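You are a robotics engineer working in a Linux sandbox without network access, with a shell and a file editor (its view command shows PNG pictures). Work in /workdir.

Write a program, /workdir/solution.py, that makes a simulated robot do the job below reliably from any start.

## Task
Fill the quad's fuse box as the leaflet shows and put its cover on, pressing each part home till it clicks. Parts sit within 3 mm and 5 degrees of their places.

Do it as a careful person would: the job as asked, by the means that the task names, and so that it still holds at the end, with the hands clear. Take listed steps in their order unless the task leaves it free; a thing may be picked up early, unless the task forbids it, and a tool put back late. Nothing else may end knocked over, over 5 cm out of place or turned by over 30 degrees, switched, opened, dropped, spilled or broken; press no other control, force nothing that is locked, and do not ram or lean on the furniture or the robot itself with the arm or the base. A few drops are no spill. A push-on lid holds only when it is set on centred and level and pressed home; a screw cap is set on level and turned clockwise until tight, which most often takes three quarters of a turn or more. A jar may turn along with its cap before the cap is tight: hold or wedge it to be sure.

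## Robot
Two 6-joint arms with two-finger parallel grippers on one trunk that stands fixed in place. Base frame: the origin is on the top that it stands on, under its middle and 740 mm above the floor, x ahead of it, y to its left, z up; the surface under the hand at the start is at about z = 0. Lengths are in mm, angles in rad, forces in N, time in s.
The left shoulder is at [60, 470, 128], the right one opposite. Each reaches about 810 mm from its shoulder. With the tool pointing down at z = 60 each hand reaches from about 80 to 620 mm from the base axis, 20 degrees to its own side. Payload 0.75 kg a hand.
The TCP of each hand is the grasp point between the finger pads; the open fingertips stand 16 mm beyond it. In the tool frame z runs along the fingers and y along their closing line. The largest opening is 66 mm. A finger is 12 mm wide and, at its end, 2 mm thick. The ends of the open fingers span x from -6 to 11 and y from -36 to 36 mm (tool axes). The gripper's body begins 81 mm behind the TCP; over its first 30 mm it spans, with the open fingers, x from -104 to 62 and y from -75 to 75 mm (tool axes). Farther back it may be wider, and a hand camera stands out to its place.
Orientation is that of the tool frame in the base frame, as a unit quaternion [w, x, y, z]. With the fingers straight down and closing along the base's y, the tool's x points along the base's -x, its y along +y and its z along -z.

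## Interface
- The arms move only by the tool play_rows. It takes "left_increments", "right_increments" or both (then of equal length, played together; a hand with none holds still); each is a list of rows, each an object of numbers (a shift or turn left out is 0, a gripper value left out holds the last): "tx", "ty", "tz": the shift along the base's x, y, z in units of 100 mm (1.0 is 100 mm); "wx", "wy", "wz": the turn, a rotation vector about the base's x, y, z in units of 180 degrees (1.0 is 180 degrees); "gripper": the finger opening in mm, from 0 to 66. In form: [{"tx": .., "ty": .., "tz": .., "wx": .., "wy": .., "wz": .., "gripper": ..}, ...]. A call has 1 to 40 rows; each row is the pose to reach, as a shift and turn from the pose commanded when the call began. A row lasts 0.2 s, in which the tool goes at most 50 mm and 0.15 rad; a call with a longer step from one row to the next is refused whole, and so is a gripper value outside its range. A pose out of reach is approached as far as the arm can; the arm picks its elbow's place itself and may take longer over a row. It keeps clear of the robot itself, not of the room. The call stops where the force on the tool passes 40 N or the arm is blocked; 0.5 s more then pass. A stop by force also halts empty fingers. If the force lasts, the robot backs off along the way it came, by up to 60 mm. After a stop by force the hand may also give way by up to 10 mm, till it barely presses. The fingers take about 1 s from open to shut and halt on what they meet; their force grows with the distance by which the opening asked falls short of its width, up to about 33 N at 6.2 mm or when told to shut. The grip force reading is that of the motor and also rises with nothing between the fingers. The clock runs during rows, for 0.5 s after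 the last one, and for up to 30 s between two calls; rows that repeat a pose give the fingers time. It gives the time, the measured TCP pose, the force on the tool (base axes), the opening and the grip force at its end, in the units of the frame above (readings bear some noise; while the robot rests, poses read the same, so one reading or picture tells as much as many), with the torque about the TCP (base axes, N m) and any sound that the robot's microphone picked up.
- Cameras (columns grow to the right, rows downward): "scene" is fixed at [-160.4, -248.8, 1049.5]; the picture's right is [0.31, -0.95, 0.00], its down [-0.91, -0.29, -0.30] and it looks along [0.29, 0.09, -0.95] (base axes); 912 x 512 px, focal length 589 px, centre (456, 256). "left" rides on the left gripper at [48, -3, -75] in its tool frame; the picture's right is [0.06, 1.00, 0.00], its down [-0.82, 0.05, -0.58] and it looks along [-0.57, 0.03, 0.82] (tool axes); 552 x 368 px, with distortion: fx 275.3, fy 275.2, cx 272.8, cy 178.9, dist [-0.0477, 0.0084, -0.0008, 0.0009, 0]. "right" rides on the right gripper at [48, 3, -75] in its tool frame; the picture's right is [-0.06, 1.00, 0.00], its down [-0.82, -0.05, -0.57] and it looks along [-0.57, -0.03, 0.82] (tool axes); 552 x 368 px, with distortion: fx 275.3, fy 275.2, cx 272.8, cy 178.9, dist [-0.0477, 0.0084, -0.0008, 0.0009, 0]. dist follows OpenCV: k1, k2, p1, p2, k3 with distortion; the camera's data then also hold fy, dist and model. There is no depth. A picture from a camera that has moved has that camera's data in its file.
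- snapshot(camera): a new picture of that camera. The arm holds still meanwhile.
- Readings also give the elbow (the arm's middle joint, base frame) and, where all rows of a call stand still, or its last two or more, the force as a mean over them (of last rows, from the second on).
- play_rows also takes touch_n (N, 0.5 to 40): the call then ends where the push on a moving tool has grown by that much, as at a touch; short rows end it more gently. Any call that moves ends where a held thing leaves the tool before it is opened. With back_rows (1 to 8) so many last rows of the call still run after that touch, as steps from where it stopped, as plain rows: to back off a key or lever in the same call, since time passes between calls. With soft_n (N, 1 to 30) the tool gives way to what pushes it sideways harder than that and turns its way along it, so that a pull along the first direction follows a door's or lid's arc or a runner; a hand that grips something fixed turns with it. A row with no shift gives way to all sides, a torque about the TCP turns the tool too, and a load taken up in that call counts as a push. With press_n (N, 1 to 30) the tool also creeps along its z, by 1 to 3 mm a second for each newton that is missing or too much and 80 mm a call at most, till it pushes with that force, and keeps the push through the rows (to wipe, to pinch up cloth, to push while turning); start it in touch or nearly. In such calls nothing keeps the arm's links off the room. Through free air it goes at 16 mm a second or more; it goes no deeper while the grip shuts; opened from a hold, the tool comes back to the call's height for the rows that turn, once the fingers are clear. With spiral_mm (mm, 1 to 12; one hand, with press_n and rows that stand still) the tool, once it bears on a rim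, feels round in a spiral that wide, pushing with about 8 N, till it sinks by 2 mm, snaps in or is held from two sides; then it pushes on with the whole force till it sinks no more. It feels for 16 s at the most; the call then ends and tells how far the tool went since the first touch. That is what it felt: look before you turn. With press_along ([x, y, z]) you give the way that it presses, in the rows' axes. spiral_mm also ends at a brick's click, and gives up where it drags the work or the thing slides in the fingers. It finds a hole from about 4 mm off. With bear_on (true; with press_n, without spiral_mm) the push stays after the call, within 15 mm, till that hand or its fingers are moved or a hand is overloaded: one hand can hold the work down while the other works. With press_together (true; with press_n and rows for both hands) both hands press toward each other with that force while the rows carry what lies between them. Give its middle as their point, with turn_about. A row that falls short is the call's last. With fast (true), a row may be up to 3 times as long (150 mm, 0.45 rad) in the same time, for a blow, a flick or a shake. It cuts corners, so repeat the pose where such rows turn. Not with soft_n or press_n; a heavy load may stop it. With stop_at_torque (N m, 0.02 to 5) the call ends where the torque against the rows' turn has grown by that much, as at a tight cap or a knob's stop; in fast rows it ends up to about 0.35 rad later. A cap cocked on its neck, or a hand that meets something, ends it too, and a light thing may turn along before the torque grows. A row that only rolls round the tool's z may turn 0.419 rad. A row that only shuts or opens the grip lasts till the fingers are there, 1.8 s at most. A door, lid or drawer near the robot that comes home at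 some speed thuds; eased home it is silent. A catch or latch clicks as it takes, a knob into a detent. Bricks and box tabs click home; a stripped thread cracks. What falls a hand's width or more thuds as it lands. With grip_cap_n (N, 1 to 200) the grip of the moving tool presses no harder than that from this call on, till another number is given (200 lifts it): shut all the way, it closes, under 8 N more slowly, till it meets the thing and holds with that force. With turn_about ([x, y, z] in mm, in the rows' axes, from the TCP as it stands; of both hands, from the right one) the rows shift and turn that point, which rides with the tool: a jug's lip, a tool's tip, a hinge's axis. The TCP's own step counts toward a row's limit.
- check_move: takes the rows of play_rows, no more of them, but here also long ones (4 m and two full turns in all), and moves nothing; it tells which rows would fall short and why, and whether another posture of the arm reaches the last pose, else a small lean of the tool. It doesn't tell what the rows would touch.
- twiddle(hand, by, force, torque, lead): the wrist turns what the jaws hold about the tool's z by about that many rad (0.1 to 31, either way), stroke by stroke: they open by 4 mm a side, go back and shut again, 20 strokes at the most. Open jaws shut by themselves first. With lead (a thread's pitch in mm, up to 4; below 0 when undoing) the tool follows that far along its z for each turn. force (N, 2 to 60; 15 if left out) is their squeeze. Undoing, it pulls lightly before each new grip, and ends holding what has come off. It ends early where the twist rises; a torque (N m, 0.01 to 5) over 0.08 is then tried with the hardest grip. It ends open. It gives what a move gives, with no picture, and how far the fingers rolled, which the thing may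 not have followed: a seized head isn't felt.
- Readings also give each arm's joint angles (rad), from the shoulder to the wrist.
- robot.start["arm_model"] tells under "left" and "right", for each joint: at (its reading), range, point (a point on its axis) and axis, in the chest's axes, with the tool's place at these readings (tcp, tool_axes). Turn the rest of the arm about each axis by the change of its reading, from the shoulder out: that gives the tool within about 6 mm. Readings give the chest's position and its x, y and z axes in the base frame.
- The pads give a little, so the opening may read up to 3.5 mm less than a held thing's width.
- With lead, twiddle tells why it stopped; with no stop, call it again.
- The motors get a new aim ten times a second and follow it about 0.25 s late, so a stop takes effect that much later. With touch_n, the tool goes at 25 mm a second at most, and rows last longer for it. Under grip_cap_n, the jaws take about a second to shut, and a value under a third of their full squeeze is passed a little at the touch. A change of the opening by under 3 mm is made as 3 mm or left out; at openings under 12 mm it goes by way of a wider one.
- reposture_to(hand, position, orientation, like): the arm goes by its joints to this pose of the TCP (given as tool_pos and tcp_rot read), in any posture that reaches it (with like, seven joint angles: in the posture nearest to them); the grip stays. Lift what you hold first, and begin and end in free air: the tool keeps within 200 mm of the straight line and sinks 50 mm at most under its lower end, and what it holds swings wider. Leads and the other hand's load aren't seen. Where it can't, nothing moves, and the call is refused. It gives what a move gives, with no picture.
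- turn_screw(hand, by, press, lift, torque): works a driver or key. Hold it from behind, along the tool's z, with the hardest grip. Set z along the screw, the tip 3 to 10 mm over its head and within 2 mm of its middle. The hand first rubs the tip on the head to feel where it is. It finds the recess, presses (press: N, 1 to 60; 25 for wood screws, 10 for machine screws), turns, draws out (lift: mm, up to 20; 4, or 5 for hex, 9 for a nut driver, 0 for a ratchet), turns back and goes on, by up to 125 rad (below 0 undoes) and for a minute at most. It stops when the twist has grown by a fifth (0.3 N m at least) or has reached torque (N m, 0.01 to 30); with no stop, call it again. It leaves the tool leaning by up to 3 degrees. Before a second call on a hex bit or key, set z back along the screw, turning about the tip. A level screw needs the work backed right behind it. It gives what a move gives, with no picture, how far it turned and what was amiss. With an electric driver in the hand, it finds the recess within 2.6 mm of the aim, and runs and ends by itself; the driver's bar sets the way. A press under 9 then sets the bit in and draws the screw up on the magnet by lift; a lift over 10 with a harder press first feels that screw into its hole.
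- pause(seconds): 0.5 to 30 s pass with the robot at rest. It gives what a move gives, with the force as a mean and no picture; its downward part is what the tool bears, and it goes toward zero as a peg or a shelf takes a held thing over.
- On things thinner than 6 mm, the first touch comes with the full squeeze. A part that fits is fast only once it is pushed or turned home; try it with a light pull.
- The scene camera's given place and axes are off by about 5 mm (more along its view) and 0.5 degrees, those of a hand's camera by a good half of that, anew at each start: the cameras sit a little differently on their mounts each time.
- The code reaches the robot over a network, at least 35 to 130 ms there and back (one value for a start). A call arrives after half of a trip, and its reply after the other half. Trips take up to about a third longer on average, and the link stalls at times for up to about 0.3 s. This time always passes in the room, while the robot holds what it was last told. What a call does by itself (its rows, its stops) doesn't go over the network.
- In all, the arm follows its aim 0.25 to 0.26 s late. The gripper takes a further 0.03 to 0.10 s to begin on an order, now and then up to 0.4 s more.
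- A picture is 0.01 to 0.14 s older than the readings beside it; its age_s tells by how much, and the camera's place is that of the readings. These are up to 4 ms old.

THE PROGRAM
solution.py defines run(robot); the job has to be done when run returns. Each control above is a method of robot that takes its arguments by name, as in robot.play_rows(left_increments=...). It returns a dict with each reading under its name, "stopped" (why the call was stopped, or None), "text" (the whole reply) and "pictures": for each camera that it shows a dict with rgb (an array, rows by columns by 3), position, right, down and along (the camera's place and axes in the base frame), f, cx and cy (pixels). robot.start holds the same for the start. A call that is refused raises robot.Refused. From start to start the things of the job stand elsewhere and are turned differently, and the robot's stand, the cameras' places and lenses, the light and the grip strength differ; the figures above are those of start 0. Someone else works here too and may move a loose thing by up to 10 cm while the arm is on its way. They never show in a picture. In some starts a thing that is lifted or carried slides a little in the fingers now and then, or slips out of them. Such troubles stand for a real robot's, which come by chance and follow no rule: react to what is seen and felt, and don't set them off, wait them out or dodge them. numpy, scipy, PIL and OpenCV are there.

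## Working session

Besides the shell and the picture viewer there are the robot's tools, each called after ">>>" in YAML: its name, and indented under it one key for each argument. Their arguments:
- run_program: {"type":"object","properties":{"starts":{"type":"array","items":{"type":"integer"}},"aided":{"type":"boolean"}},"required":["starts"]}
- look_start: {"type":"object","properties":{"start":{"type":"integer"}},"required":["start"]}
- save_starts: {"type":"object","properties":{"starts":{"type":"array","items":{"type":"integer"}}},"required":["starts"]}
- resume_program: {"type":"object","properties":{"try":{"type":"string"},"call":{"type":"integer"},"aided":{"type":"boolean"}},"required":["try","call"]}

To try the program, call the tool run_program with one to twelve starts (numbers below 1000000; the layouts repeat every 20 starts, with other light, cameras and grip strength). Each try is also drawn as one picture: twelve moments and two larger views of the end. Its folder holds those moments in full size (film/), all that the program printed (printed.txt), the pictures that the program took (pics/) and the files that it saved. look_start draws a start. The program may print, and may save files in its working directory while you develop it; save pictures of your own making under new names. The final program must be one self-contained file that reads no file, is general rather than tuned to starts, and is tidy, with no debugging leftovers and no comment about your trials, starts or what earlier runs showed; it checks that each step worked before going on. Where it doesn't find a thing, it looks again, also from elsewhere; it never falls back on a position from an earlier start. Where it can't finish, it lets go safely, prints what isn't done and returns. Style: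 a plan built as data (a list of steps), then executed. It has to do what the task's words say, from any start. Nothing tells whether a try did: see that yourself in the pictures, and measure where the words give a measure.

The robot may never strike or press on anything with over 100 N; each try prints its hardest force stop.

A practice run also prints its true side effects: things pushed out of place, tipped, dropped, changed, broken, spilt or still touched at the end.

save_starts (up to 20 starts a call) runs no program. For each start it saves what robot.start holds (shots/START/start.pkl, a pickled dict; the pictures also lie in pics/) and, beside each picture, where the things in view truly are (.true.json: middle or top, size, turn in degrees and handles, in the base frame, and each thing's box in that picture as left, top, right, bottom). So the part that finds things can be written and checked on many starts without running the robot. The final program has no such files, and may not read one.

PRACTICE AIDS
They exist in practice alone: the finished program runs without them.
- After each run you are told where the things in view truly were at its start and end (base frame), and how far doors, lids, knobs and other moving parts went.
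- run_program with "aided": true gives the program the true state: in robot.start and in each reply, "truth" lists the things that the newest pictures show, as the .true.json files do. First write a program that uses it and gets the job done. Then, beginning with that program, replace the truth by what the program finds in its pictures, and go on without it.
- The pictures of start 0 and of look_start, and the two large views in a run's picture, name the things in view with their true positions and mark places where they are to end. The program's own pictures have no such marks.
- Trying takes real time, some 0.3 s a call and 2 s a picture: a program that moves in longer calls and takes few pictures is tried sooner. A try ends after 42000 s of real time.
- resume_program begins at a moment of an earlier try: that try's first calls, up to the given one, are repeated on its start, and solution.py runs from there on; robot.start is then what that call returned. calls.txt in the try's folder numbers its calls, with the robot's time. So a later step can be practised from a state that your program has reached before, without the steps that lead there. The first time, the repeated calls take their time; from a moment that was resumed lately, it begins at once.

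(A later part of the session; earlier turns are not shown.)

View /workdir/v/a.png

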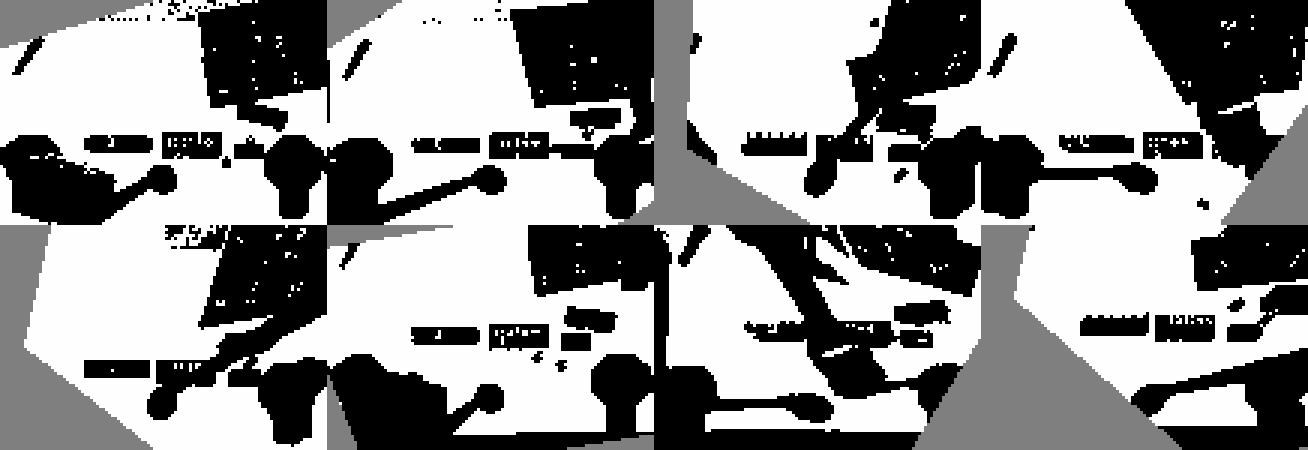

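```bash
cd /workdir && wc -l src/*.py && cat build.sh && cat src/a_core.py src/b_edges.py
```

```text
  147 src/a_core.py
  312 src/b_edges.py
  286 src/c_shapes.py
  184 src/d_arm.py
  148 src/e_things.py
  476 src/f_job.py
 1553 total
cd /workdir; if [ "$1" = final ]; then cat src/[a-z]_*.py | grep -v 'self\.note(' > solution.py; else cat src/[a-z]_*.py dbg.py dev.py $1 > solution.py; fi; python -m py_compile solution.py
import contextlib
import copy
import itertools
from collections import namedtuple

import cv2
import numpy as np
from scipy import optimize, special
from scipy.spatial.transform import Rotation


# ---------------------------------------------------------------- frames

def frame(rot=None, pos=(0, 0, 0)):
    out = np.eye(4)
    if rot is not None:
        out[:3, :3] = rot
    out[:3, 3] = pos
    return out


def shift(x=0.0, y=0.0, z=0.0):
    return frame(None, (x, y, z))


def turn(axis, degrees):
    return frame(Rotation.from_euler(axis, degrees, degrees=True).as_matrix())


def inv(pose):
    return frame(pose[:3, :3].T, -pose[:3, :3].T @ pose[:3, 3])


def place(pose, points):
    return np.asarray(points, float) @ pose[:3, :3].T + pose[:3, 3]


def twist(vector):
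    """The frame for a shift (first three, mm) and a rotation vector (last three)."""
    return frame(Rotation.from_rotvec(vector[3:]).as_matrix(), vector[:3])


def untwist(pose):
    return np.r_[pose[:3, 3], Rotation.from_matrix(pose[:3, :3]).as_rotvec()]


def blend(pose, other, share):
    return pose @ twist(share * untwist(inv(pose) @ other))


def grid_of(*axes):
    """All offsets on a grid; each axis is given as its reach and its step."""
    values = [np.arange(-int(reach / step), int(reach / step) + 1) * float(step) for reach, step in axes]
    return np.stack(np.meshgrid(*values, indexing="ij"), -1).reshape(-1, len(axes))


def reading_pose(reply, side):
    w, x, y, z = reply[side + "_tcp_rot"]
    return frame(Rotation.from_quat([x, y, z, w]).as_matrix(), reply[side + "_tool_pos"])


# ---------------------------------------------------------------- pictures

class View:
    """One picture with its lens, the place of its camera as read, and a mask of what to ignore."""

    def __init__(self, picture):
        self.rgb = np.asarray(picture["rgb"], np.float32)
        self.height, self.width = self.rgb.shape[:2]
        self.focal = np.array([picture["f"], picture.get("fy", picture["f"])], float)
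        self.centre = np.array([picture["cx"], picture["cy"]], float)
        self.dist = np.array(picture.get("dist", np.zeros(5)), float)
        u, _, vt = np.linalg.svd(np.array([picture["right"], picture["down"], picture["along"]], float).T)
        self.pose = frame(u @ vt, picture["position"])
        self.mask = np.zeros((self.height, self.width), np.float32)
        self.wood = None

    def without(self, mask):
        other = copy.copy(self)
        other.mask = np.maximum(self.mask, mask)
        return other

    def pixels(self, points):
        """Where points of the camera's frame lie in the picture."""
        depth = np.maximum(points[..., 2], 1e-3)
        x, y = np.clip(points[..., 0] / depth, -1.6, 1.6), np.clip(points[..., 1] / depth, -1.6, 1.6)
        k1, k2, p1, p2, k3 = self.dist[:5]
        r2 = x * x + y * y
        gain = 1 + r2 * (k1 + r2 * (k2 + r2 * k3))
        bent = np.stack([x * gain + 2 * p1 * x * y + p2 * (r2 + 2 * x * x),
                         y * gain + 2 * p2 * x * y + p1 * (r2 + 2 * y * y)], -1)
        return bent * self.focal + self.centre

    def project(self, pose, points):
        return self.pixels(place(pose, points))

    def rays(self, pixels):
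        """Directions in the camera's frame, with a depth of one."""
        pixels = np.asarray(pixels, float)
        rays = np.concatenate([(pixels - self.centre) / self.focal, np.ones(pixels.shape[:-1] + (1,))], -1)
        for _ in range(8):
            rays[..., :2] += (pixels - self.pixels(rays)) / self.focal
        return rays

    def inside(self, pixels, margin=0):
        return ((pixels >= margin) & (pixels <= np.array([self.width, self.height]) - 1 - margin)).all(-1)


def sample(image, pixels, border=cv2.BORDER_REPLICATE):
    """The image's values at fractional pixels, for any shape of pixel array."""
    flat = np.asarray(pixels, np.float32).reshape(-1, 2)
    count = len(flat)
    grid = np.zeros((-(-max(count, 1) // 1024) * 1024, 2), np.float32)
    grid[:count] = flat
    values = cv2.remap(image, grid.reshape(-1, 1024, 2), None, cv2.INTER_LINEAR, borderMode=border)
    return values.reshape((-1,) + image.shape[2:])[:count].reshape(np.shape(pixels)[:-1] + image.shape[2:])


def vertex(before, peak, after):
    """The offset of a parabola's top from the middle one of three values."""
    bend = np.minimum(before - 2 * peak + after, -1e-9)
    return np.clip(0.5 * (before - after) / bend, -0.5, 0.5)


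def misfits(view, pose, marks):
    return ((view.project(pose, marks[0]) - marks[1]) * marks[2]).sum(-1)


def fit_pose(view, pose, marks, prior, spread, scale):
    """Moves a thing's pose (in the camera's frame) till its points lie on their marks.

    marks holds the points, the pixels where they were seen, the direction along which each was
    measured and its weight. Returns the pose and the misfits in pixels.
    """
    stiffness, steps = np.diag(1 / np.asarray(spread, float)), np.diag([1e-2] * 3 + [1e-4] * 3)
    for _ in range(6):
        error = misfits(view, pose, marks)
        slope = np.stack([(misfits(view, pose @ twist(step), marks) - error) / step.sum() for step in steps], 1)
        trust = np.sqrt(marks[3]) / (1 + (error / scale) ** 2) / max(0.5 * scale, 0.35)
        system = np.vstack([slope * trust[:, None], stiffness])
        wanted = -np.r_[error * trust, stiffness @ untwist(inv(prior) @ pose)]
        pose = pose @ twist(np.linalg.lstsq(system, wanted, rcond=None)[0])
    return pose, misfits(view, pose, marks)


def join(*marks):
    return tuple(np.concatenate(column) for column in zip(*marks))


# ---------------------------------------------------------------- edges of known shapes

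Block = namedtuple("Block", "low high colour skip radius", defaults=[0.0])
PAINT = "top side foot"
BENCH = grid_of((407, 11), (600, 11), (0, 1)) + (253, 0, 0)
REDNESS, YELLOWNESS = np.array([(0.775, -1.225, 0.45), (0.6, 0.4, -1)], np.float32)


def block(x, y, z, colour, skip="", radius=0.0):
    """A cuboid from half widths or ranges; skip names the levels whose edges don't show, radius rounds them."""
    low, high = np.array([(-v, v) if np.isscalar(v) else v for v in (x, y, z)], float).T
    return Block(low, high, colour, skip, radius)


def moved(blocks, x=0.0, y=0.0, z=0.0):
    return [b._replace(low=b.low + (x, y, z), high=b.high + (x, y, z)) for b in blocks]


def cast(eye, rays, blocks, inset=0.0):
    """How far along each ray the first block lies, which it is, and along which axis its face looks."""
    rays = np.where(np.abs(rays) < 1e-9, 1e-9, rays)
    a = (np.array([b.low for b in blocks]) + inset - eye)[:, None] / rays
    b = (np.array([b.high for b in blocks]) - inset - eye)[:, None] / rays
    near, leave = np.minimum(a, b), np.maximum(a, b).min(2)
    enter = np.where((near.max(2) < leave) & (leave > 0), near.max(2), np.inf)
    which, index = enter.argmin(0), np.arange(len(rays))
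    return enter[which, index], which, near[which, index].argmax(1)


def hidden(eye, points, blocks):
    """Which points lie behind one of the solid blocks, seen from the eye."""
    return cast(eye, points - eye, [b for b in blocks if (b.high - b.low).min() > 0.3], 0.08)[0] < 1


def line_points(start, end, step, trim=1.0):
    length = np.linalg.norm(end - start)
    count = max(1, int(round((length - 2 * trim) / step)))
    along = length / 2 + ((np.arange(count) + 0.5) / count - 0.5) * max(length - 2 * trim, 0)
    tangent = (end - start) / length
    return start + along[:, None] * tangent, np.tile(tangent, (count, 1))


def ring(x, y, z, steps=(3, 2), trim=2.5, middle=0.0):
    """Points and directions round a level rectangle."""
    corners = np.array([(x, y, z), (-x, y, z), (-x, -y, z), (x, -y, z)], float) + (middle, 0, 0)
    return join(*[line_points(corners[i], corners[i - 1], steps[i % 2], trim) for i in range(4)])


def block_edges(view, pose, blocks, step):
    """Points and directions of the edges that the camera can see and tell apart."""
    eye = inv(pose)[:3, 3]
    found = [(np.zeros((0, 3)),) * 3]
    for low, high, _, skip, radius in blocks:
        ends = np.array([low, high])
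        for axis, i, j in itertools.product(range(3), (0, 1), (0, 1)):
            a, b = [k for k in range(3) if k != axis]
            level = "side" if axis == 2 else ("foot", "top")[j]
            if level in skip or high[axis] - low[axis] < 1.5:
                continue
            start, end = low.copy(), high.copy()
            start[a] = end[a] = ends[i, a]
            start[b] = end[b] = ends[j, b]
            facing = [(eye[a] - start[a]) * (2 * i - 1) > 0, (eye[b] - start[b]) * (2 * j - 1) > 0]
            if not any(facing) or (radius and all(facing)):
                continue
            spots, ways = line_points(start, end, step, 1 + radius)
            corner = np.zeros(3)
            corner[[a, b]] = 2 * i - 1, 2 * j - 1
            outward = np.cross(ways[0], eye - start)
            rounding = radius * (outward * np.sign(outward @ corner) / np.linalg.norm(outward) - corner)
            if all(facing):
                here = view.project(pose, spots)
                along = view.project(pose, spots + ways) - here
                along /= np.linalg.norm(along, axis=1, keepdims=True) + 1e-9
                keep = np.ones(len(spots), bool)
                for k, side in ((a, i), (b, j)):
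                    across = spots.copy()
                    across[:, k] = ends[1 - side, k]
                    gap = view.project(pose, across) - here
                    keep &= np.abs(gap[:, 0] * along[:, 1] - gap[:, 1] * along[:, 0]) > 3.5
                spots, ways = spots[keep], ways[keep]
            found.append((spots, ways, spots + rounding))
    sharp, tangents, points = join(*found)
    keep = ~hidden(eye, sharp, blocks)
    return points[keep], tangents[keep]


def edge_frames(view, pose, points, tangents):
    here = view.project(pose, points)
    along = view.project(pose, points + 0.5 * tangents) - here
    size = np.linalg.norm(along, axis=1, keepdims=True) + 1e-9
    along = along / size
    return here, along, np.c_[-along[:, 1], along[:, 0]], 2 * size[:, 0]


def edge_marks(view, pose, edges, reach, floor=4.0, sort="step"):
    """Looks across each edge point for the nearest "step" in colour, "rise" in light or thin "red" line."""
    points, tangents = edges
    here, along, normal, size = edge_frames(view, pose, points, tangents)
    keep = view.inside(here, 3) & (place(pose, points)[:, 2] > 15) & (size > 0.35) & (sample(view.mask, here) < 0.5)
    points, here, along, normal = points[keep], here[keep], along[keep], normal[keep]
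    offsets = np.arange(-reach - 0.5, reach + 0.6, 0.5)
    span = np.arange(-5.5, 5.6) if sort == "red" else np.arange(-2.5, 2.6)

    def profile(across):
        grid = here[:, None, None] + (offsets + across)[:, None, None] * normal[:, None, None]
        return sample(view.rgb, grid + span[:, None] * along[:, None, None]).mean(2)

    if sort == "red":
        steep = ((profile(-1) + profile(0) + profile(1)) / 3 - (profile(-4) + profile(4)) / 2) @ REDNESS
    else:
        change = (profile(1) + profile(0.5) - profile(-0.5) - profile(-1)) / 2
        steep = change.sum(2) / np.sqrt(3) if sort == "rise" else np.linalg.norm(change, axis=2)
    middle = steep[:, 1:-1]
    peaks = (middle >= steep[:, :-2]) & (middle > steep[:, 2:]) & (middle > floor)
    merit = peaks * np.sqrt(np.abs(middle)) * np.exp(-0.5 * (offsets[1:-1] / (0.6 * reach)) ** 2)
    rows, best = np.arange(len(points)), merit.argmax(1) + 1
    found = offsets[best] + 0.5 * vertex(steep[rows, best - 1], steep[rows, best], steep[rows, best + 1])
    weights = peaks.any(1) * np.clip(steep[rows, best] / (4 * floor), 0, 1)
    return points, here + found[:, None] * normal, normal, weights


def support(marks, misfit, within=1.0):
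    """The share of the points looked for that were found where the fitted pose puts them."""
    return float(((marks[3] > 0) & (np.abs(misfit) < within)).sum() / max(len(misfit), 1))


def closeness(marks, misfit):
    """Like the support, but faint marks and those that lie a little off count less."""
    return float((marks[3] / (1 + (misfit / 0.6) ** 2)).sum() / max(len(misfit), 1))


# ---------------------------------------------------------------- colours of known shapes

def tones(rgb):
    """Brightness and two colour contrasts, on a scale where light and colour cast only add a constant."""
    axes = np.array([(0.2, 0.2, 0.2), (1, -1, 0), (0.5, 0.5, -1)], np.float32)
    return np.log(np.asarray(rgb, np.float32) + 12) @ axes.T


def beside(shown, wood):
    """Tones by how much greyer or yellower than the bench they are, which shadows don't change."""
    return np.clip(shown - wood, (0, 0, -0.25), (0, 0, 0.3)).astype(np.float32)


def against_bench(view):
    """The picture with the bench's own tones made known, against which small things are told from their likes."""
    pixels = view.project(inv(view.pose), BENCH)
    shown = tones(sample(view.rgb, pixels)[view.inside(pixels) & (sample(view.mask, pixels) < 0.5)])
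    other = copy.copy(view)
    other.wood = np.median(shown[shown[:, 2] > np.percentile(shown[:, 2], 25)], 0)
    return other


def bareness(view, points):
    """For points of the base's frame: 1 if the picture shows bare bench behind them, -1 if anything else, 0 if nothing."""
    pixels = view.project(inv(view.pose), points)
    shown = tones(sample(cv2.GaussianBlur(view.rgb, (0, 0), 1.5), pixels)) - against_bench(view).wood
    bare = np.linalg.norm(shown * (0.2, 1.4, 1), axis=-1) < 0.12
    return np.where(bare, 1, -1) * view.inside(pixels) * (sample(view.mask, pixels) < 0.5)


def blurred(values, weight, sigma):
    """Blurs the values where they have weight; the blurred weight is the last channel."""
    both = cv2.GaussianBlur(np.dstack([values * weight[..., None], weight]).astype(np.float32), (0, 0), sigma)
    both[..., :-1] /= both[..., -1:] + 1e-4
    return both


def skin(eye, blocks, blur):
    """Points all over a shape as seen from the eye, and the blurred tones that they should show."""
    low, high = np.min([b.low for b in blocks], 0), np.max([b.high for b in blocks], 0)
    corners = np.array(list(itertools.product(*zip(low, high))))
    corners[:, 2] = np.minimum(corners[:, 2], eye[2] - 30)
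    spread = (eye + (corners - eye) * (eye[2] / (eye[2] - corners[:, 2:])))[:, :2]
    step = max(blur / 3, 0.8)
    xs, ys = (np.arange(max(a, c - 40), min(b, d + 40), step)
              for a, b, c, d in zip(spread.min(0), spread.max(0), low, high))
    if eye[2] < 10 or min(len(xs), len(ys)) < 2:
        return np.zeros((2, 0, 3))
    grid = np.stack(np.meshgrid(xs, ys, [0.0], indexing="ij"), -1)[:, :, 0]
    rays = grid.reshape(-1, 3) - eye
    depth, which, axis = join(*[cast(eye, some, blocks) for some in np.array_split(rays, 1 + len(rays) // 1000)])
    colours = np.array([b.colour or (np.nan,) * 3 for b in blocks], float)[which]
    known = np.isfinite(depth) & np.isfinite(colours[:, 0])
    shown = np.nan_to_num(tones(np.where(axis[:, None] == 2, colours, 0.68 * np.maximum(colours - (15, 22, 32), 0))))
    wanted = blurred(shown.reshape(grid.shape), known.reshape(grid.shape[:2]) * 1.0, blur / step).reshape(-1, 4)
    keep = known & (wanted[:, 3] > 0.7)
    return eye + depth[keep, None] * rays[keep], wanted[keep, :3]


def likeness(view, image, poses, points, wanted):
    """For each pose, from -1 to 1, how like the wanted tones the picture is. Hidden points count against it."""
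    scores = []
    if view.wood is not None:
        wanted = beside(wanted, tones(WOOD))
    lens = np.array([(view.focal[0], 0, view.centre[0]), (0, view.focal[1], view.centre[1]), (0, 0, 1)])
    points = np.c_[points, np.ones(len(points))].astype(np.float32).T
    for part in np.array_split((lens @ poses[:, :3]).astype(np.float32), 1 + len(poses) // 2000):
        rays = part @ points
        depth = np.maximum(rays[:, 2], 1e-3)
        values = cv2.remap(image, rays[:, 0] / depth, rays[:, 1] / depth, cv2.INTER_LINEAR)
        weight = values[..., 3]
        total = weight.sum(1) + 1e-3
        seen = values[..., :3] * weight[..., None]
        a, b = np.einsum("nmc->nc", seen), weight @ wanted
        both = np.einsum("nmc,mc->n", seen, wanted) - (a * b).sum(1) / total
        power = (np.einsum("nmc,nmc->n", seen, values[..., :3]) + weight @ (wanted ** 2).sum(1)
                 - (a * a + b * b - (view.wood is not None) * (a - b) ** 2).sum(1) / total)
        scores.append(2 * both / (power + (len(wanted) - total) * wanted.var(0).sum() * 0.5))
    return np.concatenate(scores)


def plain(view, sigma):
    """The picture's tones without the lens's distortion, blurred."""
    grid = np.stack(np.meshgrid(np.arange(view.width), np.arange(view.height)), -1)
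    pixels = view.pixels(np.dstack([(grid - view.centre) / view.focal, np.ones(grid.shape[:2])]))
    free = sample(1 - view.mask, pixels, cv2.BORDER_CONSTANT)
    shown = tones(view.rgb) if view.wood is None else beside(tones(view.rgb), view.wood)
    out = blurred(sample(shown, pixels), free, sigma)
    out[..., 3] = free
    return out


def twists(vectors):
    poses = np.tile(np.eye(4), (len(vectors), 1, 1))
    poses[:, :3, :3], poses[:, :3, 3] = Rotation.from_rotvec(vectors[:, 3:]).as_matrix(), vectors[:, :3]
    return poses


def climb(pose, spread, blurs, scorer_for):
    """Searches about that spread round a pose for the best score, from coarse to fine."""
    dice, spread = np.random.default_rng(0), np.asarray(spread, float)
    mean, scatter, score = np.zeros(6), np.eye(6), -1.0
    for blur in blurs:
        scorer = scorer_for(pose @ twist(mean * spread), blur)
        if scorer is None:
            return pose, -1.0
        for _ in range(5):
            tries = np.r_[[mean], dice.multivariate_normal(mean, scatter, 450)]
            scores = scorer(pose @ twists(tries * spread))
            elite = tries[np.argsort(0.002 * (tries ** 2).sum(1) - scores)[:40]]
            scatter = 0.25 * scatter + 0.75 * (elite - mean).T @ (elite - mean) / len(elite)
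            mean, score = elite.mean(0), scores.max()
        scatter = scatter + 0.007 * np.eye(6)
    return pose @ twist(mean * spread), float(score)


def colour_scorer(view, pose, blocks, blur):
    """A function that scores poses near this one by a shape's colours, if enough of it is in view."""
    points, wanted = skin(inv(pose)[:3, 3], blocks, blur)
    pixels = view.project(pose, points)
    keep = np.flatnonzero(view.inside(pixels) & (sample(view.mask, pixels) < 0.5))
    if len(keep) < 60:
        return None
    keep = np.random.default_rng(0).permutation(keep)[:900]
    image = plain(view, blur * view.focal[0] / max(np.median(place(pose, points[keep])[:, 2]), 40))
    return lambda poses: likeness(view, image, poses, points[keep], wanted[keep])


def match(view, pose, blocks, spread, blurs=(6, 3, 1.5)):
    """Finds the pose, within about that spread, at which a shape's colours fit the picture best."""
    return climb(pose, spread, blurs, lambda best, blur: colour_scorer(view, best, blocks, blur))


def match_lines(view, pose, spread, points, hue):
    """Finds the pose, within about that spread, that puts these points on thin lines of that hue."""
    tinged = view.rgb @ hue
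    ridge = cv2.GaussianBlur(tinged, (0, 0), 1.5) - cv2.GaussianBlur(tinged, (0, 0), 5)
    ridge = np.clip(ridge * 60 / view.rgb.mean(), 0, 1 if hue is REDNESS else 5)

    def scorer_for(best, blur):
        pixels = view.project(best, points)
        shown = points[view.inside(pixels, 8) & (sample(view.mask, pixels) < 0.5)]
        image = cv2.GaussianBlur(ridge / max(ridge.max(), 1), (0, 0), blur) * max(1, blur / 2)

        def scorer(poses):
            moved_points = shown @ poses[:, :3, :3].transpose(0, 2, 1) + poses[:, None, :3, 3]
            return sample(image, view.pixels(moved_points), cv2.BORDER_CONSTANT).mean(1)

        return scorer if len(shown) >= 20 else None

    return climb(pose, spread, (7, 4, 1.5), scorer_for)[0]


def fitness(view, pose, blocks):
    scorer = colour_scorer(view, pose, blocks, 2)
    return float(scorer(pose[None])[0]) if scorer else -1.0


def sweep(view, blocks, height, turns, count=3):
    """The likeliest few places for a shape that stands anywhere on the bench, in the camera's frame."""
    spots = BENCH + (0, 0, height)
    seen = place(inv(view.pose), spots)
    spots = spots[view.inside(view.pixels(seen)) & (seen[:, 2] > 50) & (np.abs(seen[:, :2]).max(1) < 1.2 * seen[:, 2])]
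    if len(spots) == 0:
        return []
    points, wanted = skin(np.array([0, 0, 5000.0]), blocks, 6)
    keep = np.random.default_rng(0).permutation(len(points))[:160]
    image = plain(view, 5 * view.focal[0] / np.median(place(inv(view.pose), spots)[:, 2]))
    vectors = np.zeros((len(spots) * len(turns), 6))
    vectors[:, :3], vectors[:, 5] = np.repeat(spots, len(turns), 0), np.tile(np.radians(turns), len(spots))
    poses = inv(view.pose) @ twists(vectors)
    scores, found = likeness(view, image, poses, points[keep], wanted[keep]), []
    for _ in range(count):
        best = scores.argmax()
        found.append(poses[best])
        same = np.linalg.norm(vectors[:, :2] - vectors[best, :2], axis=1) < 40
        scores[same & (np.cos(vectors[:, 5] - vectors[best, 5]) > 0)] = -1
    return found
```

```bash
cd /workdir && cat src/c_shapes.py
```

```text
# ---------------------------------------------------------------- the things' shapes

WOOD, TAN, STEEL, BLACK = (145, 122, 92), (168, 125, 72), (120, 115, 106), (66, 63, 61)
BRASS, PAPER, GLASS = (150, 122, 68), (215, 205, 190), (127, 123, 115)
GREY, GOLD = (151, 149, 150), (135, 102, 40)
COLOURS = {"red": (184, 60, 57), "yellow": (232, 190, 60), "blue": (77, 105, 173),
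           "orange": (245, 135, 65), "green": (78, 157, 85), "white": (240, 228, 205)}


def bench(x, y, z):
    return [block(x, y, (z - 0.1, z), WOOD, PAINT)]


# The box's frame lies in the middle of its top, with the label row on its -x side.
FUSE_WAYS = {"red": 71.0, "yellow": 53.0, "blue": 35.0, "orange": 17.0, "green": -1.0}
RELAY_WAYS = (-29.0, -63.0)
LEDGE, PLATE, BOX_HEIGHT, RACK_HEIGHT, COVER_HEIGHT = 18.0, 30.0, 33.0, 19.0, 46.5
RELAY_PINS = ((-7.95, 0, 4.6, 2.05), (0, 8.4, 4.6, 2.05), (0, -8.4, 4.6, 2.05), (8.55, 0, 2.05, 4.6))
SLOTS = np.array([(x, y, 5.4, 2.05) for y in FUSE_WAYS.values() for x in (-8.5, 8.5)]
                 + [(x, y + dy, a, b) for y in RELAY_WAYS for x, dy, a, b in RELAY_PINS])
SLOT_RIMS = np.concatenate([ring(a - 0.5, b - 0.5, 0, (2, 2), 0, x)[0] + (0, y, 0) for x, y, a, b in SLOTS])
BOX = ([block(22, 84, (-LEDGE, 0), BLACK, "foot"), block(24.8, 86.5, (-PLATE, -LEDGE), BLACK, "top side"),
        block((-47, 45.4), 107.4, (-BOX_HEIGHT, -PLATE), STEEL, PAINT)] + bench(62, 115, -BOX_HEIGHT)
       + [block((-41.7, -28), (y - 8, y + 8), (-PLATE, 0.1 - PLATE), COLOURS[name], "foot")
          for name, y in FUSE_WAYS.items()]
       + [block((-39.8, -29.9), (y - 15.5, y + 15.5), (-PLATE, 0.1 - PLATE), PAPER, "foot") for y in RELAY_WAYS]
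       + [block((x - a + rim, x + a - rim), (y - b + rim, y + b - rim), (0, 0.01 + rim / 100), colour, PAINT)
          for x, y, a, b in SLOTS for rim, colour in ((0, BRASS), (1.05, (45, 35, 20)))])


# A part's frame lies in the middle of its body's underside, so that it meets the way's when home.
def fuse(colour):
    return [block(14.55, 4.4, (18.9, 21.4), colour, "foot side"), block(14.4, 3.35, (0, 18.9), colour, "top")]


BLADES = [block((x - 4, x + 4), 0.4, (-12.7, 0), STEEL, "top") for x in (-8.5, 8.5)]
RELAY = [block(14, 14, (2.4, 25), GREY, "foot", 1.3), block(14, 14, (0, 2.4), BLACK, PAINT),
         block((-12.5, -8.9), 11.1, (25, 25.1), PAPER, PAINT)]
# The relay's white stripe and both borders of its black base, each with its lighter side to the right.
RELAY_LINES = join(ring(1.8, 11.1, 25, (2, 0.5), 0.9, -10.7),
                   *[line_points(np.array([-x * side, 14 * side, z]), np.array([x * side, 14 * side, z]), 2)
                     for side in (-1, 1) for x, z in ((12, 2.4), (-12, 0))])
# The ways in which a dropped relay rests; on its side its pins point along y.
ON_PINS = RELAY + bench(36, 36, -11)
ON_HEAD = ([block(14, 14, (0, 22.6), GREY, "top", 1.3), block(14, 14, (22.6, 25), BLACK, "foot side")] + bench(27, 27, 0)
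           + [block((x - 1.2, x + 1.2), (y - 1.2, y + 1.2), (25, 36), GOLD, PAINT) for x, y, _, _ in RELAY_PINS])
ON_SIDE = [block(14, (-12.5, 10.1), (0, 28), GREY, "", 1.3), block(14, (10.1, 12.5), (0, 28), BLACK, PAINT),
           block(10, (12.5, 23.5), (8, 20), GOLD, PAINT)] + bench(27, 27, 0)


def seated(body):
    """A part among others in the box: its top is lit and its sides lie in the shade."""
    low, high, colour, _, radius = body[0]
    dark = tuple(0.35 * np.array(colour) + 0.65 * np.array(BLACK))
    return [Block(low * (1, 1, 0), high, dark, "foot side", radius),
            Block(np.r_[low[:2], high[2]], high + (0, 0, 0.01), colour, PAINT)] + body[2:]


FUSE_RACK = [block(24, 116, (-RACK_HEIGHT, 0), TAN, "foot side")] + bench(48, 128, -RACK_HEIGHT)
RELAY_RACK = [block(24, 51, (-RACK_HEIGHT, 0), TAN, "foot side")] + bench(42, 66, -RACK_HEIGHT)
FUSE_PLACES, RELAY_PLACES = (-100, -60, -20, 20, 60, 100), (-29, 29)
COVER = [block(25, 87, (0, COVER_HEIGHT), GLASS)]
CROWN, RIM = ring(25, 87, COVER_HEIGHT), ring(25.3, 88, 2)

# The middle between the fingertips' ends, in the tool's frame.
TIP = shift(3.65, 0, 16.2)
DOWN = frame(np.diag([-1.0, 1.0, -1.0]))


def finger_outline(side, opening):
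    """Tip corners and a far point on each long edge of a finger, in the frame of the tips."""
    points = np.array([(11.05, 14.7, -30.2), (4.95, 1.9, 0), (4.95, -0.1, 0), (-4.95, -0.1, 0), (-15.75, 2.9, -30.2)])
    points[:, 1] = side * (points[:, 1] + opening / 2)
    return points


def finger_mask(view, tips, opening, grow=3):
    mask = np.zeros((view.height, view.width), np.float32)
    for side in (-1, 1):
        outer, a, b, c, inner = finger_outline(side, opening)
        line = np.array([a + 1.6 * (outer - a), outer, (a + outer) / 2, a, b, c, inner, c + 1.8 * (inner - c)])
        pixels = view.project(tips, line)
        edge = 0 if side < 0 else view.width
        corners = np.r_[pixels, [(pixels[-1, 0], view.height), (edge, view.height), (edge, pixels[0, 1])]]
        cv2.fillPoly(mask, [np.round(corners).astype(np.int32)], 1.0)
    return cv2.dilate(mask, np.ones((2 * grow + 1, 2 * grow + 1), np.uint8))


def find_fingers(view, guess, opening):
    """The frame of the fingertips as this camera sees it, and how well it fits."""
    lines, signs = [], []
    for side in (-1, 1):
        outer, a, b, c, inner = finger_outline(side, opening)
        for start, end, sign in ((b, c, 1), (a, outer, -1), (c, inner, 1)):
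            lines.append(line_points(start, start + 0.9 * (end - start), 2.0, 1.2))
            signs += [sign * side] * len(lines[-1][0])
    edges = join(*lines)
    outward = 2 * edge_frames(view, guess, *edges)[2] * np.array(signs)[:, None]
    light = np.log(cv2.GaussianBlur(view.rgb.mean(2), (0, 0), 1.2) + 10)
    offsets = grid_of((11, 0.8), (8, 0.8), (13, 1))
    pixels = view.project(guess, edges[0] + offsets[:, None])
    score = np.minimum(sample(light, pixels + outward) - sample(light, pixels - outward), 0.5).sum(1)
    pose = guess @ shift(*offsets[score.argmax()])
    for reach in (4, 2):
        marks = edge_marks(view, pose, edges, reach, floor=2.5)
        pose, misfit = fit_pose(view, pose, marks, guess, [6, 6, 6, 0.003, 0.003, 0.003], reach / 3)
    return pose, support(marks, misfit, 0.7)


def slot_marks(view, pose, reach, blocks):
    """Finds the brass rim of each free slot near the place where the box's pose puts it."""
    light = view.rgb[..., 0] * 0.7 + view.rgb[..., 1] * 0.3
    eye, found = inv(pose)[:3, 3], []

    def window(half):
        return np.stack(np.meshgrid(np.arange(-half[0], half[0] + 0.1, 0.5),
                                    np.arange(-half[1], half[1] + 0.1, 0.5)), -1)

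    def patch(local, size, soft):
        return np.prod(special.erf((size - local) / soft) + special.erf((size + local) / soft), -1) / 4

    for x, y, a, b in SLOTS:
        corners = np.array([(x + i * (a + 0.8), y + j * (b + 0.8), 0) for i in (-1, 0, 1) for j in (-1, 1)])
        if hidden(eye, corners, blocks).any() or sample(view.mask, view.project(pose, corners)).max() > 0.5:
            continue
        centre, along_x, along_y = view.project(pose, [(x, y, 0), (x + 1, y, 0), (x, y + 1, 0)])
        stretch = np.c_[along_x - centre, along_y - centre]
        half = np.ceil(np.abs(stretch) @ [a + 1.3, b + 1.3] + 1).astype(int)
        if not view.inside(np.array([centre - half, centre + half])).all() or abs(np.linalg.det(stretch)) < 0.3:
            continue
        back = np.linalg.inv(stretch)
        local, soft, size = window(half) @ back.T, 1.06 * np.linalg.norm(back, axis=1), np.array([a, b])
        template = (patch(local, size, soft) - 1.65 * patch(local, size - 1.05, soft)).astype(np.float32)
        score = cv2.matchTemplate(sample(light, centre + window(half + reach)), template, cv2.TM_CCOEFF_NORMED)
        i, j = np.add(np.unravel_index(score[1:-1, 1:-1].argmax(), np.subtract(score.shape, 2)), 1)
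        top = np.array([j + vertex(*score[i, j - 1:j + 2]), i + vertex(*score[i - 1:i + 2, j])])
        found.append((x, y, 0, *(centre + top / 2 - reach), 6 * score[i, j] ** 4 * (score[i, j] > 0.6)))
    found = np.repeat(np.array(found).reshape(-1, 6), 2, 0)
    return found[:, :3], found[:, 3:5], np.tile(np.eye(2), (len(found) // 2, 1)), found[:, 5]


def track(view, pose, prior, spread, blocks, slots=False):
    """Fits a shape's edges to a picture, from a pose that is a few pixels off. Gives their support too."""
    for reach in (5, 3, 2):
        marks = edge_marks(view, pose, block_edges(view, pose, blocks, 2.2), reach)
        if slots:
            marks = join(marks, slot_marks(view, pose, reach, blocks))
        pose, misfit = fit_pose(view, pose, marks, prior, spread, reach / 3)
    return pose, support(marks, misfit)


def track_part(view, pose, prior, spread, blocks):
    """Fits a fuse or a relay in the fingers; a relay's own markings count double, as no background spoils them."""
    for reach in (5, 3, 2):
        marks = edge_marks(view, pose, block_edges(view, pose, blocks, 2.2), reach)
        if blocks[0] is RELAY[0]:
            shown = ~hidden(inv(pose)[:3, 3], RELAY_LINES[0], blocks)
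            lines = edge_marks(view, pose, [column[shown] for column in RELAY_LINES], reach, 8, "rise")
            marks = join(marks, lines, lines)
        pose, misfit = fit_pose(view, pose, marks, prior, spread, reach / 3)
    return pose, closeness(marks, misfit)


def tint(view, colour):
    """For each pixel, from 0 to 1, how well it has the hue of that strong colour."""
    seen, wanted = tones(view.rgb)[..., 1:] @ (1, 1j), tones(colour)[1:] @ (1, 1j)
    ratio = seen / wanted
    return (np.clip((ratio.real - 0.4) / 0.35, 0, 1) * np.exp(-(np.angle(ratio) / 0.45) ** 4)).astype(np.float32)


def outlined(view, pose, blocks, tinted):
    """How well, up to 1, a shape's outline has its own colour just inside and another just outside."""
    here, _, normal, _ = edge_frames(view, pose, *block_edges(view, pose, blocks, 1.5))
    sides = here + np.array([-2.5, 2.5])[:, None, None] * normal
    inward = np.diff(sample(shade(view, pose, blocks, 0), sides), axis=0)[0]
    keep = (np.abs(inward) > 0.8) & (sample(view.mask, sides).max(0) < 0.5)
    return float((inward * np.diff(sample(tinted, sides), axis=0)[0])[keep].sum() / max(keep.sum(), 1))


def find_held(view, prior, pad, body, extras):
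    """Finds a fuse or relay that may have slid, or tipped about the pads. Gives the fit's merit too."""
    narrow, wide = (0.5, 1.5, 1.5, 0.04, 0.005, 0.005), (1, 6, 6, 0.12, 0.012, 0.012)
    tinted = None if body is RELAY else tint(view, body[0].colour)

    def fit(start, spread):
        pose, merit = track_part(view, start, prior, spread, body + extras)
        if tinted is not None:
            merit = (merit + outlined(view, pose, body, tinted)) / 2
        return merit + 0.04 * (spread is narrow) - 0.25 * abs(untwist(inv(prior) @ pose)[3]), merit, pose

    fits = [fit(prior, narrow)]
    for reach, enough in ((1, 0.78), (2, 0.64), (3, 0.55)):
        if max(one[1] for one in fits) < enough:
            offsets = grid_of((2 * reach, 2), (3 * reach, 3), (7 * reach, 7))
            for y, z, degrees in offsets[np.abs(offsets / (2, 3, 7)).max(1) == reach]:
                fits.append(fit(prior @ shift(*(pad + (0, y, z))) @ turn("x", degrees) @ shift(*-pad), wide))
    return max(fits, key=lambda one: one[0])[:0:-1]


def fit_stray(view, pose, blocks):
    """Fits a dropped relay, all of which has to show. Gives the merit too, which is above zero for a true fit."""
    pose, share = track(view, pose, pose, (3, 3, 6, 0.06, 0.06, 0.1), blocks)
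    pixels = view.project(pose, block_edges(view, pose, blocks, 2)[0])
    shown = view.inside(pixels) & (sample(view.mask, pixels) < 0.5)
    if shown.sum() <= 0.8 * len(shown):
        return pose, -1.0
    grey = np.clip(beside(tones(view.rgb), view.wood)[..., 2] / -0.12, 0, 1)
    body = [b for b in blocks if b.colour in (GREY, BLACK)]
    return pose, share + 2 * fitness(view, pose, blocks) + 0.5 * outlined(view, pose, body, grey) - 2.3


def find_strays(view):
    """What may be dropped relays in a picture, best first: the merit, the way of resting and the pose of each."""
    view, found = against_bench(view), []
    rays = view.rays(np.stack(np.meshgrid(np.arange(view.width), np.arange(view.height)), -1)) @ view.pose[:3, :3].T
    view = view.without((np.hypot(rays[..., 0], rays[..., 1]) > -1.5 * rays[..., 2]).astype(np.float32))
    for blocks, height, turns in ((ON_SIDE, 0, 360), (ON_HEAD, 0, 90), (ON_PINS, 11, 90)):
        for pose in sweep(view, blocks, height, range(0, turns, 18), 6):
            rough = match(view, pose, blocks, (6, 6, 10, 0.05, 0.05, 0.3), (4, 2, 1.2))[0]
            pose, merit = fit_stray(view, rough, blocks)
            if merit > -0.3:
                found.append((merit, blocks, pose))
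    return sorted(found, key=lambda one: -one[0])


def glare(view):
    """A mask of the spots where the clear cover mirrors a lamp."""
    light = view.rgb.min(2)
    return cv2.dilate((light > max(205, 1.7 * np.median(light))).astype(np.float32), np.ones((9, 9), np.uint8))


def match_rim(view, pose, spread):
    """Poses within about that spread that put the cover's red rim on thin red lines; the rim leaves its roll open."""
    best = match_lines(view, pose, spread, RIM[0], REDNESS)
    return [best @ turn("y", degrees) for degrees in (0, -2, 2, -4, 4, -6, 6)]


def track_cover(view, pose, prior, spread, rim=True):
    """Fits the cover by its top's edges and its rim; the support is that of the worse of the two."""
    view = view.without(glare(view))
    for reach in (5, 4, 2.5):
        sets = [edge_marks(view, pose, CROWN, reach, 1.8)] + [edge_marks(view, pose, RIM, reach, 0.6, "red")] * rim
        pose, misfit = fit_pose(view, pose, join(*sets), prior, spread, reach / 3)
    return pose, min(map(support, sets, np.split(misfit, [len(sets[0][0])])))


def find_held_cover(view, prior):
    """Finds the cover in the fingers, where it may have slid down. Gives the fit's merit too."""
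    pose, merit = track_cover(view, prior, prior, (0.5, 1.5, 1.5, 0.04, 0.005, 0.005))
    fits, wide = [(merit + 0.04, pose)], (2, 6, 6, 0.12, 0.04, 0.012)
    for slide in (0, 7, 14):
        if slide == 0 or max(one[0] for one in fits) < 0.9:
            starts = match_rim(view, prior @ shift(z=-slide), wide)
            fits += [track_cover(view, start, prior, wide)[::-1] for start in starts]
    return max(fits, key=lambda one: one[0])[::-1]


def through_cover(view, pose):
    """The picture of what lies under the cover, with its haze taken out."""
    clear = view.without(np.maximum(glare(view), 1 - shade(view, pose, [block(20, 84, (46, COVER_HEIGHT), None)], 0)))
    haze = np.median(view.rgb[clear.mask < 0.5], 0) if clear.mask.min() < 0.5 else 0
    clear.rgb = np.clip((view.rgb - haze) * 2.5 + 0.8 * haze, 0, 255).astype(np.float32)
    return clear


def read_colours(view, pose):
    """Tells which fuse stands at each place of the rack, and how far the worst is from its colour."""
    spots = grid_of((9, 1.5), (2, 1), (0, 1)) + np.array([(0, y, 21.4) for y in FUSE_PLACES])[:, None]
    pixels = view.project(pose, spots)
    if not view.inside(pixels).all() or sample(view.mask, pixels).max() > 0.5:
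        return None, np.inf
    seen, known = tones(np.median(sample(view.rgb, pixels), 1)), tones(list(COLOURS.values()))
    cost = (((seen - seen.mean(0))[:, None] - (known - known.mean(0))) ** 2).sum(2)
    places, names = optimize.linear_sum_assignment(cost)
    return {FUSE_PLACES[i]: list(COLOURS)[j] for i, j in zip(places, names)}, np.sqrt(cost[places, names].max())


def shade(view, pose, blocks, grow=2):
    """A mask of what these blocks cover."""
    mask = np.zeros((view.height, view.width), np.float32)
    for low, high, *_ in blocks:
        pixels = view.project(pose, list(itertools.product(*zip(low, high))))
        cv2.fillConvexPoly(mask, cv2.convexHull(np.round(pixels).astype(np.int32)), 1.0)
    return cv2.dilate(mask, np.ones((2 * grow + 1, 2 * grow + 1), np.uint8))
```

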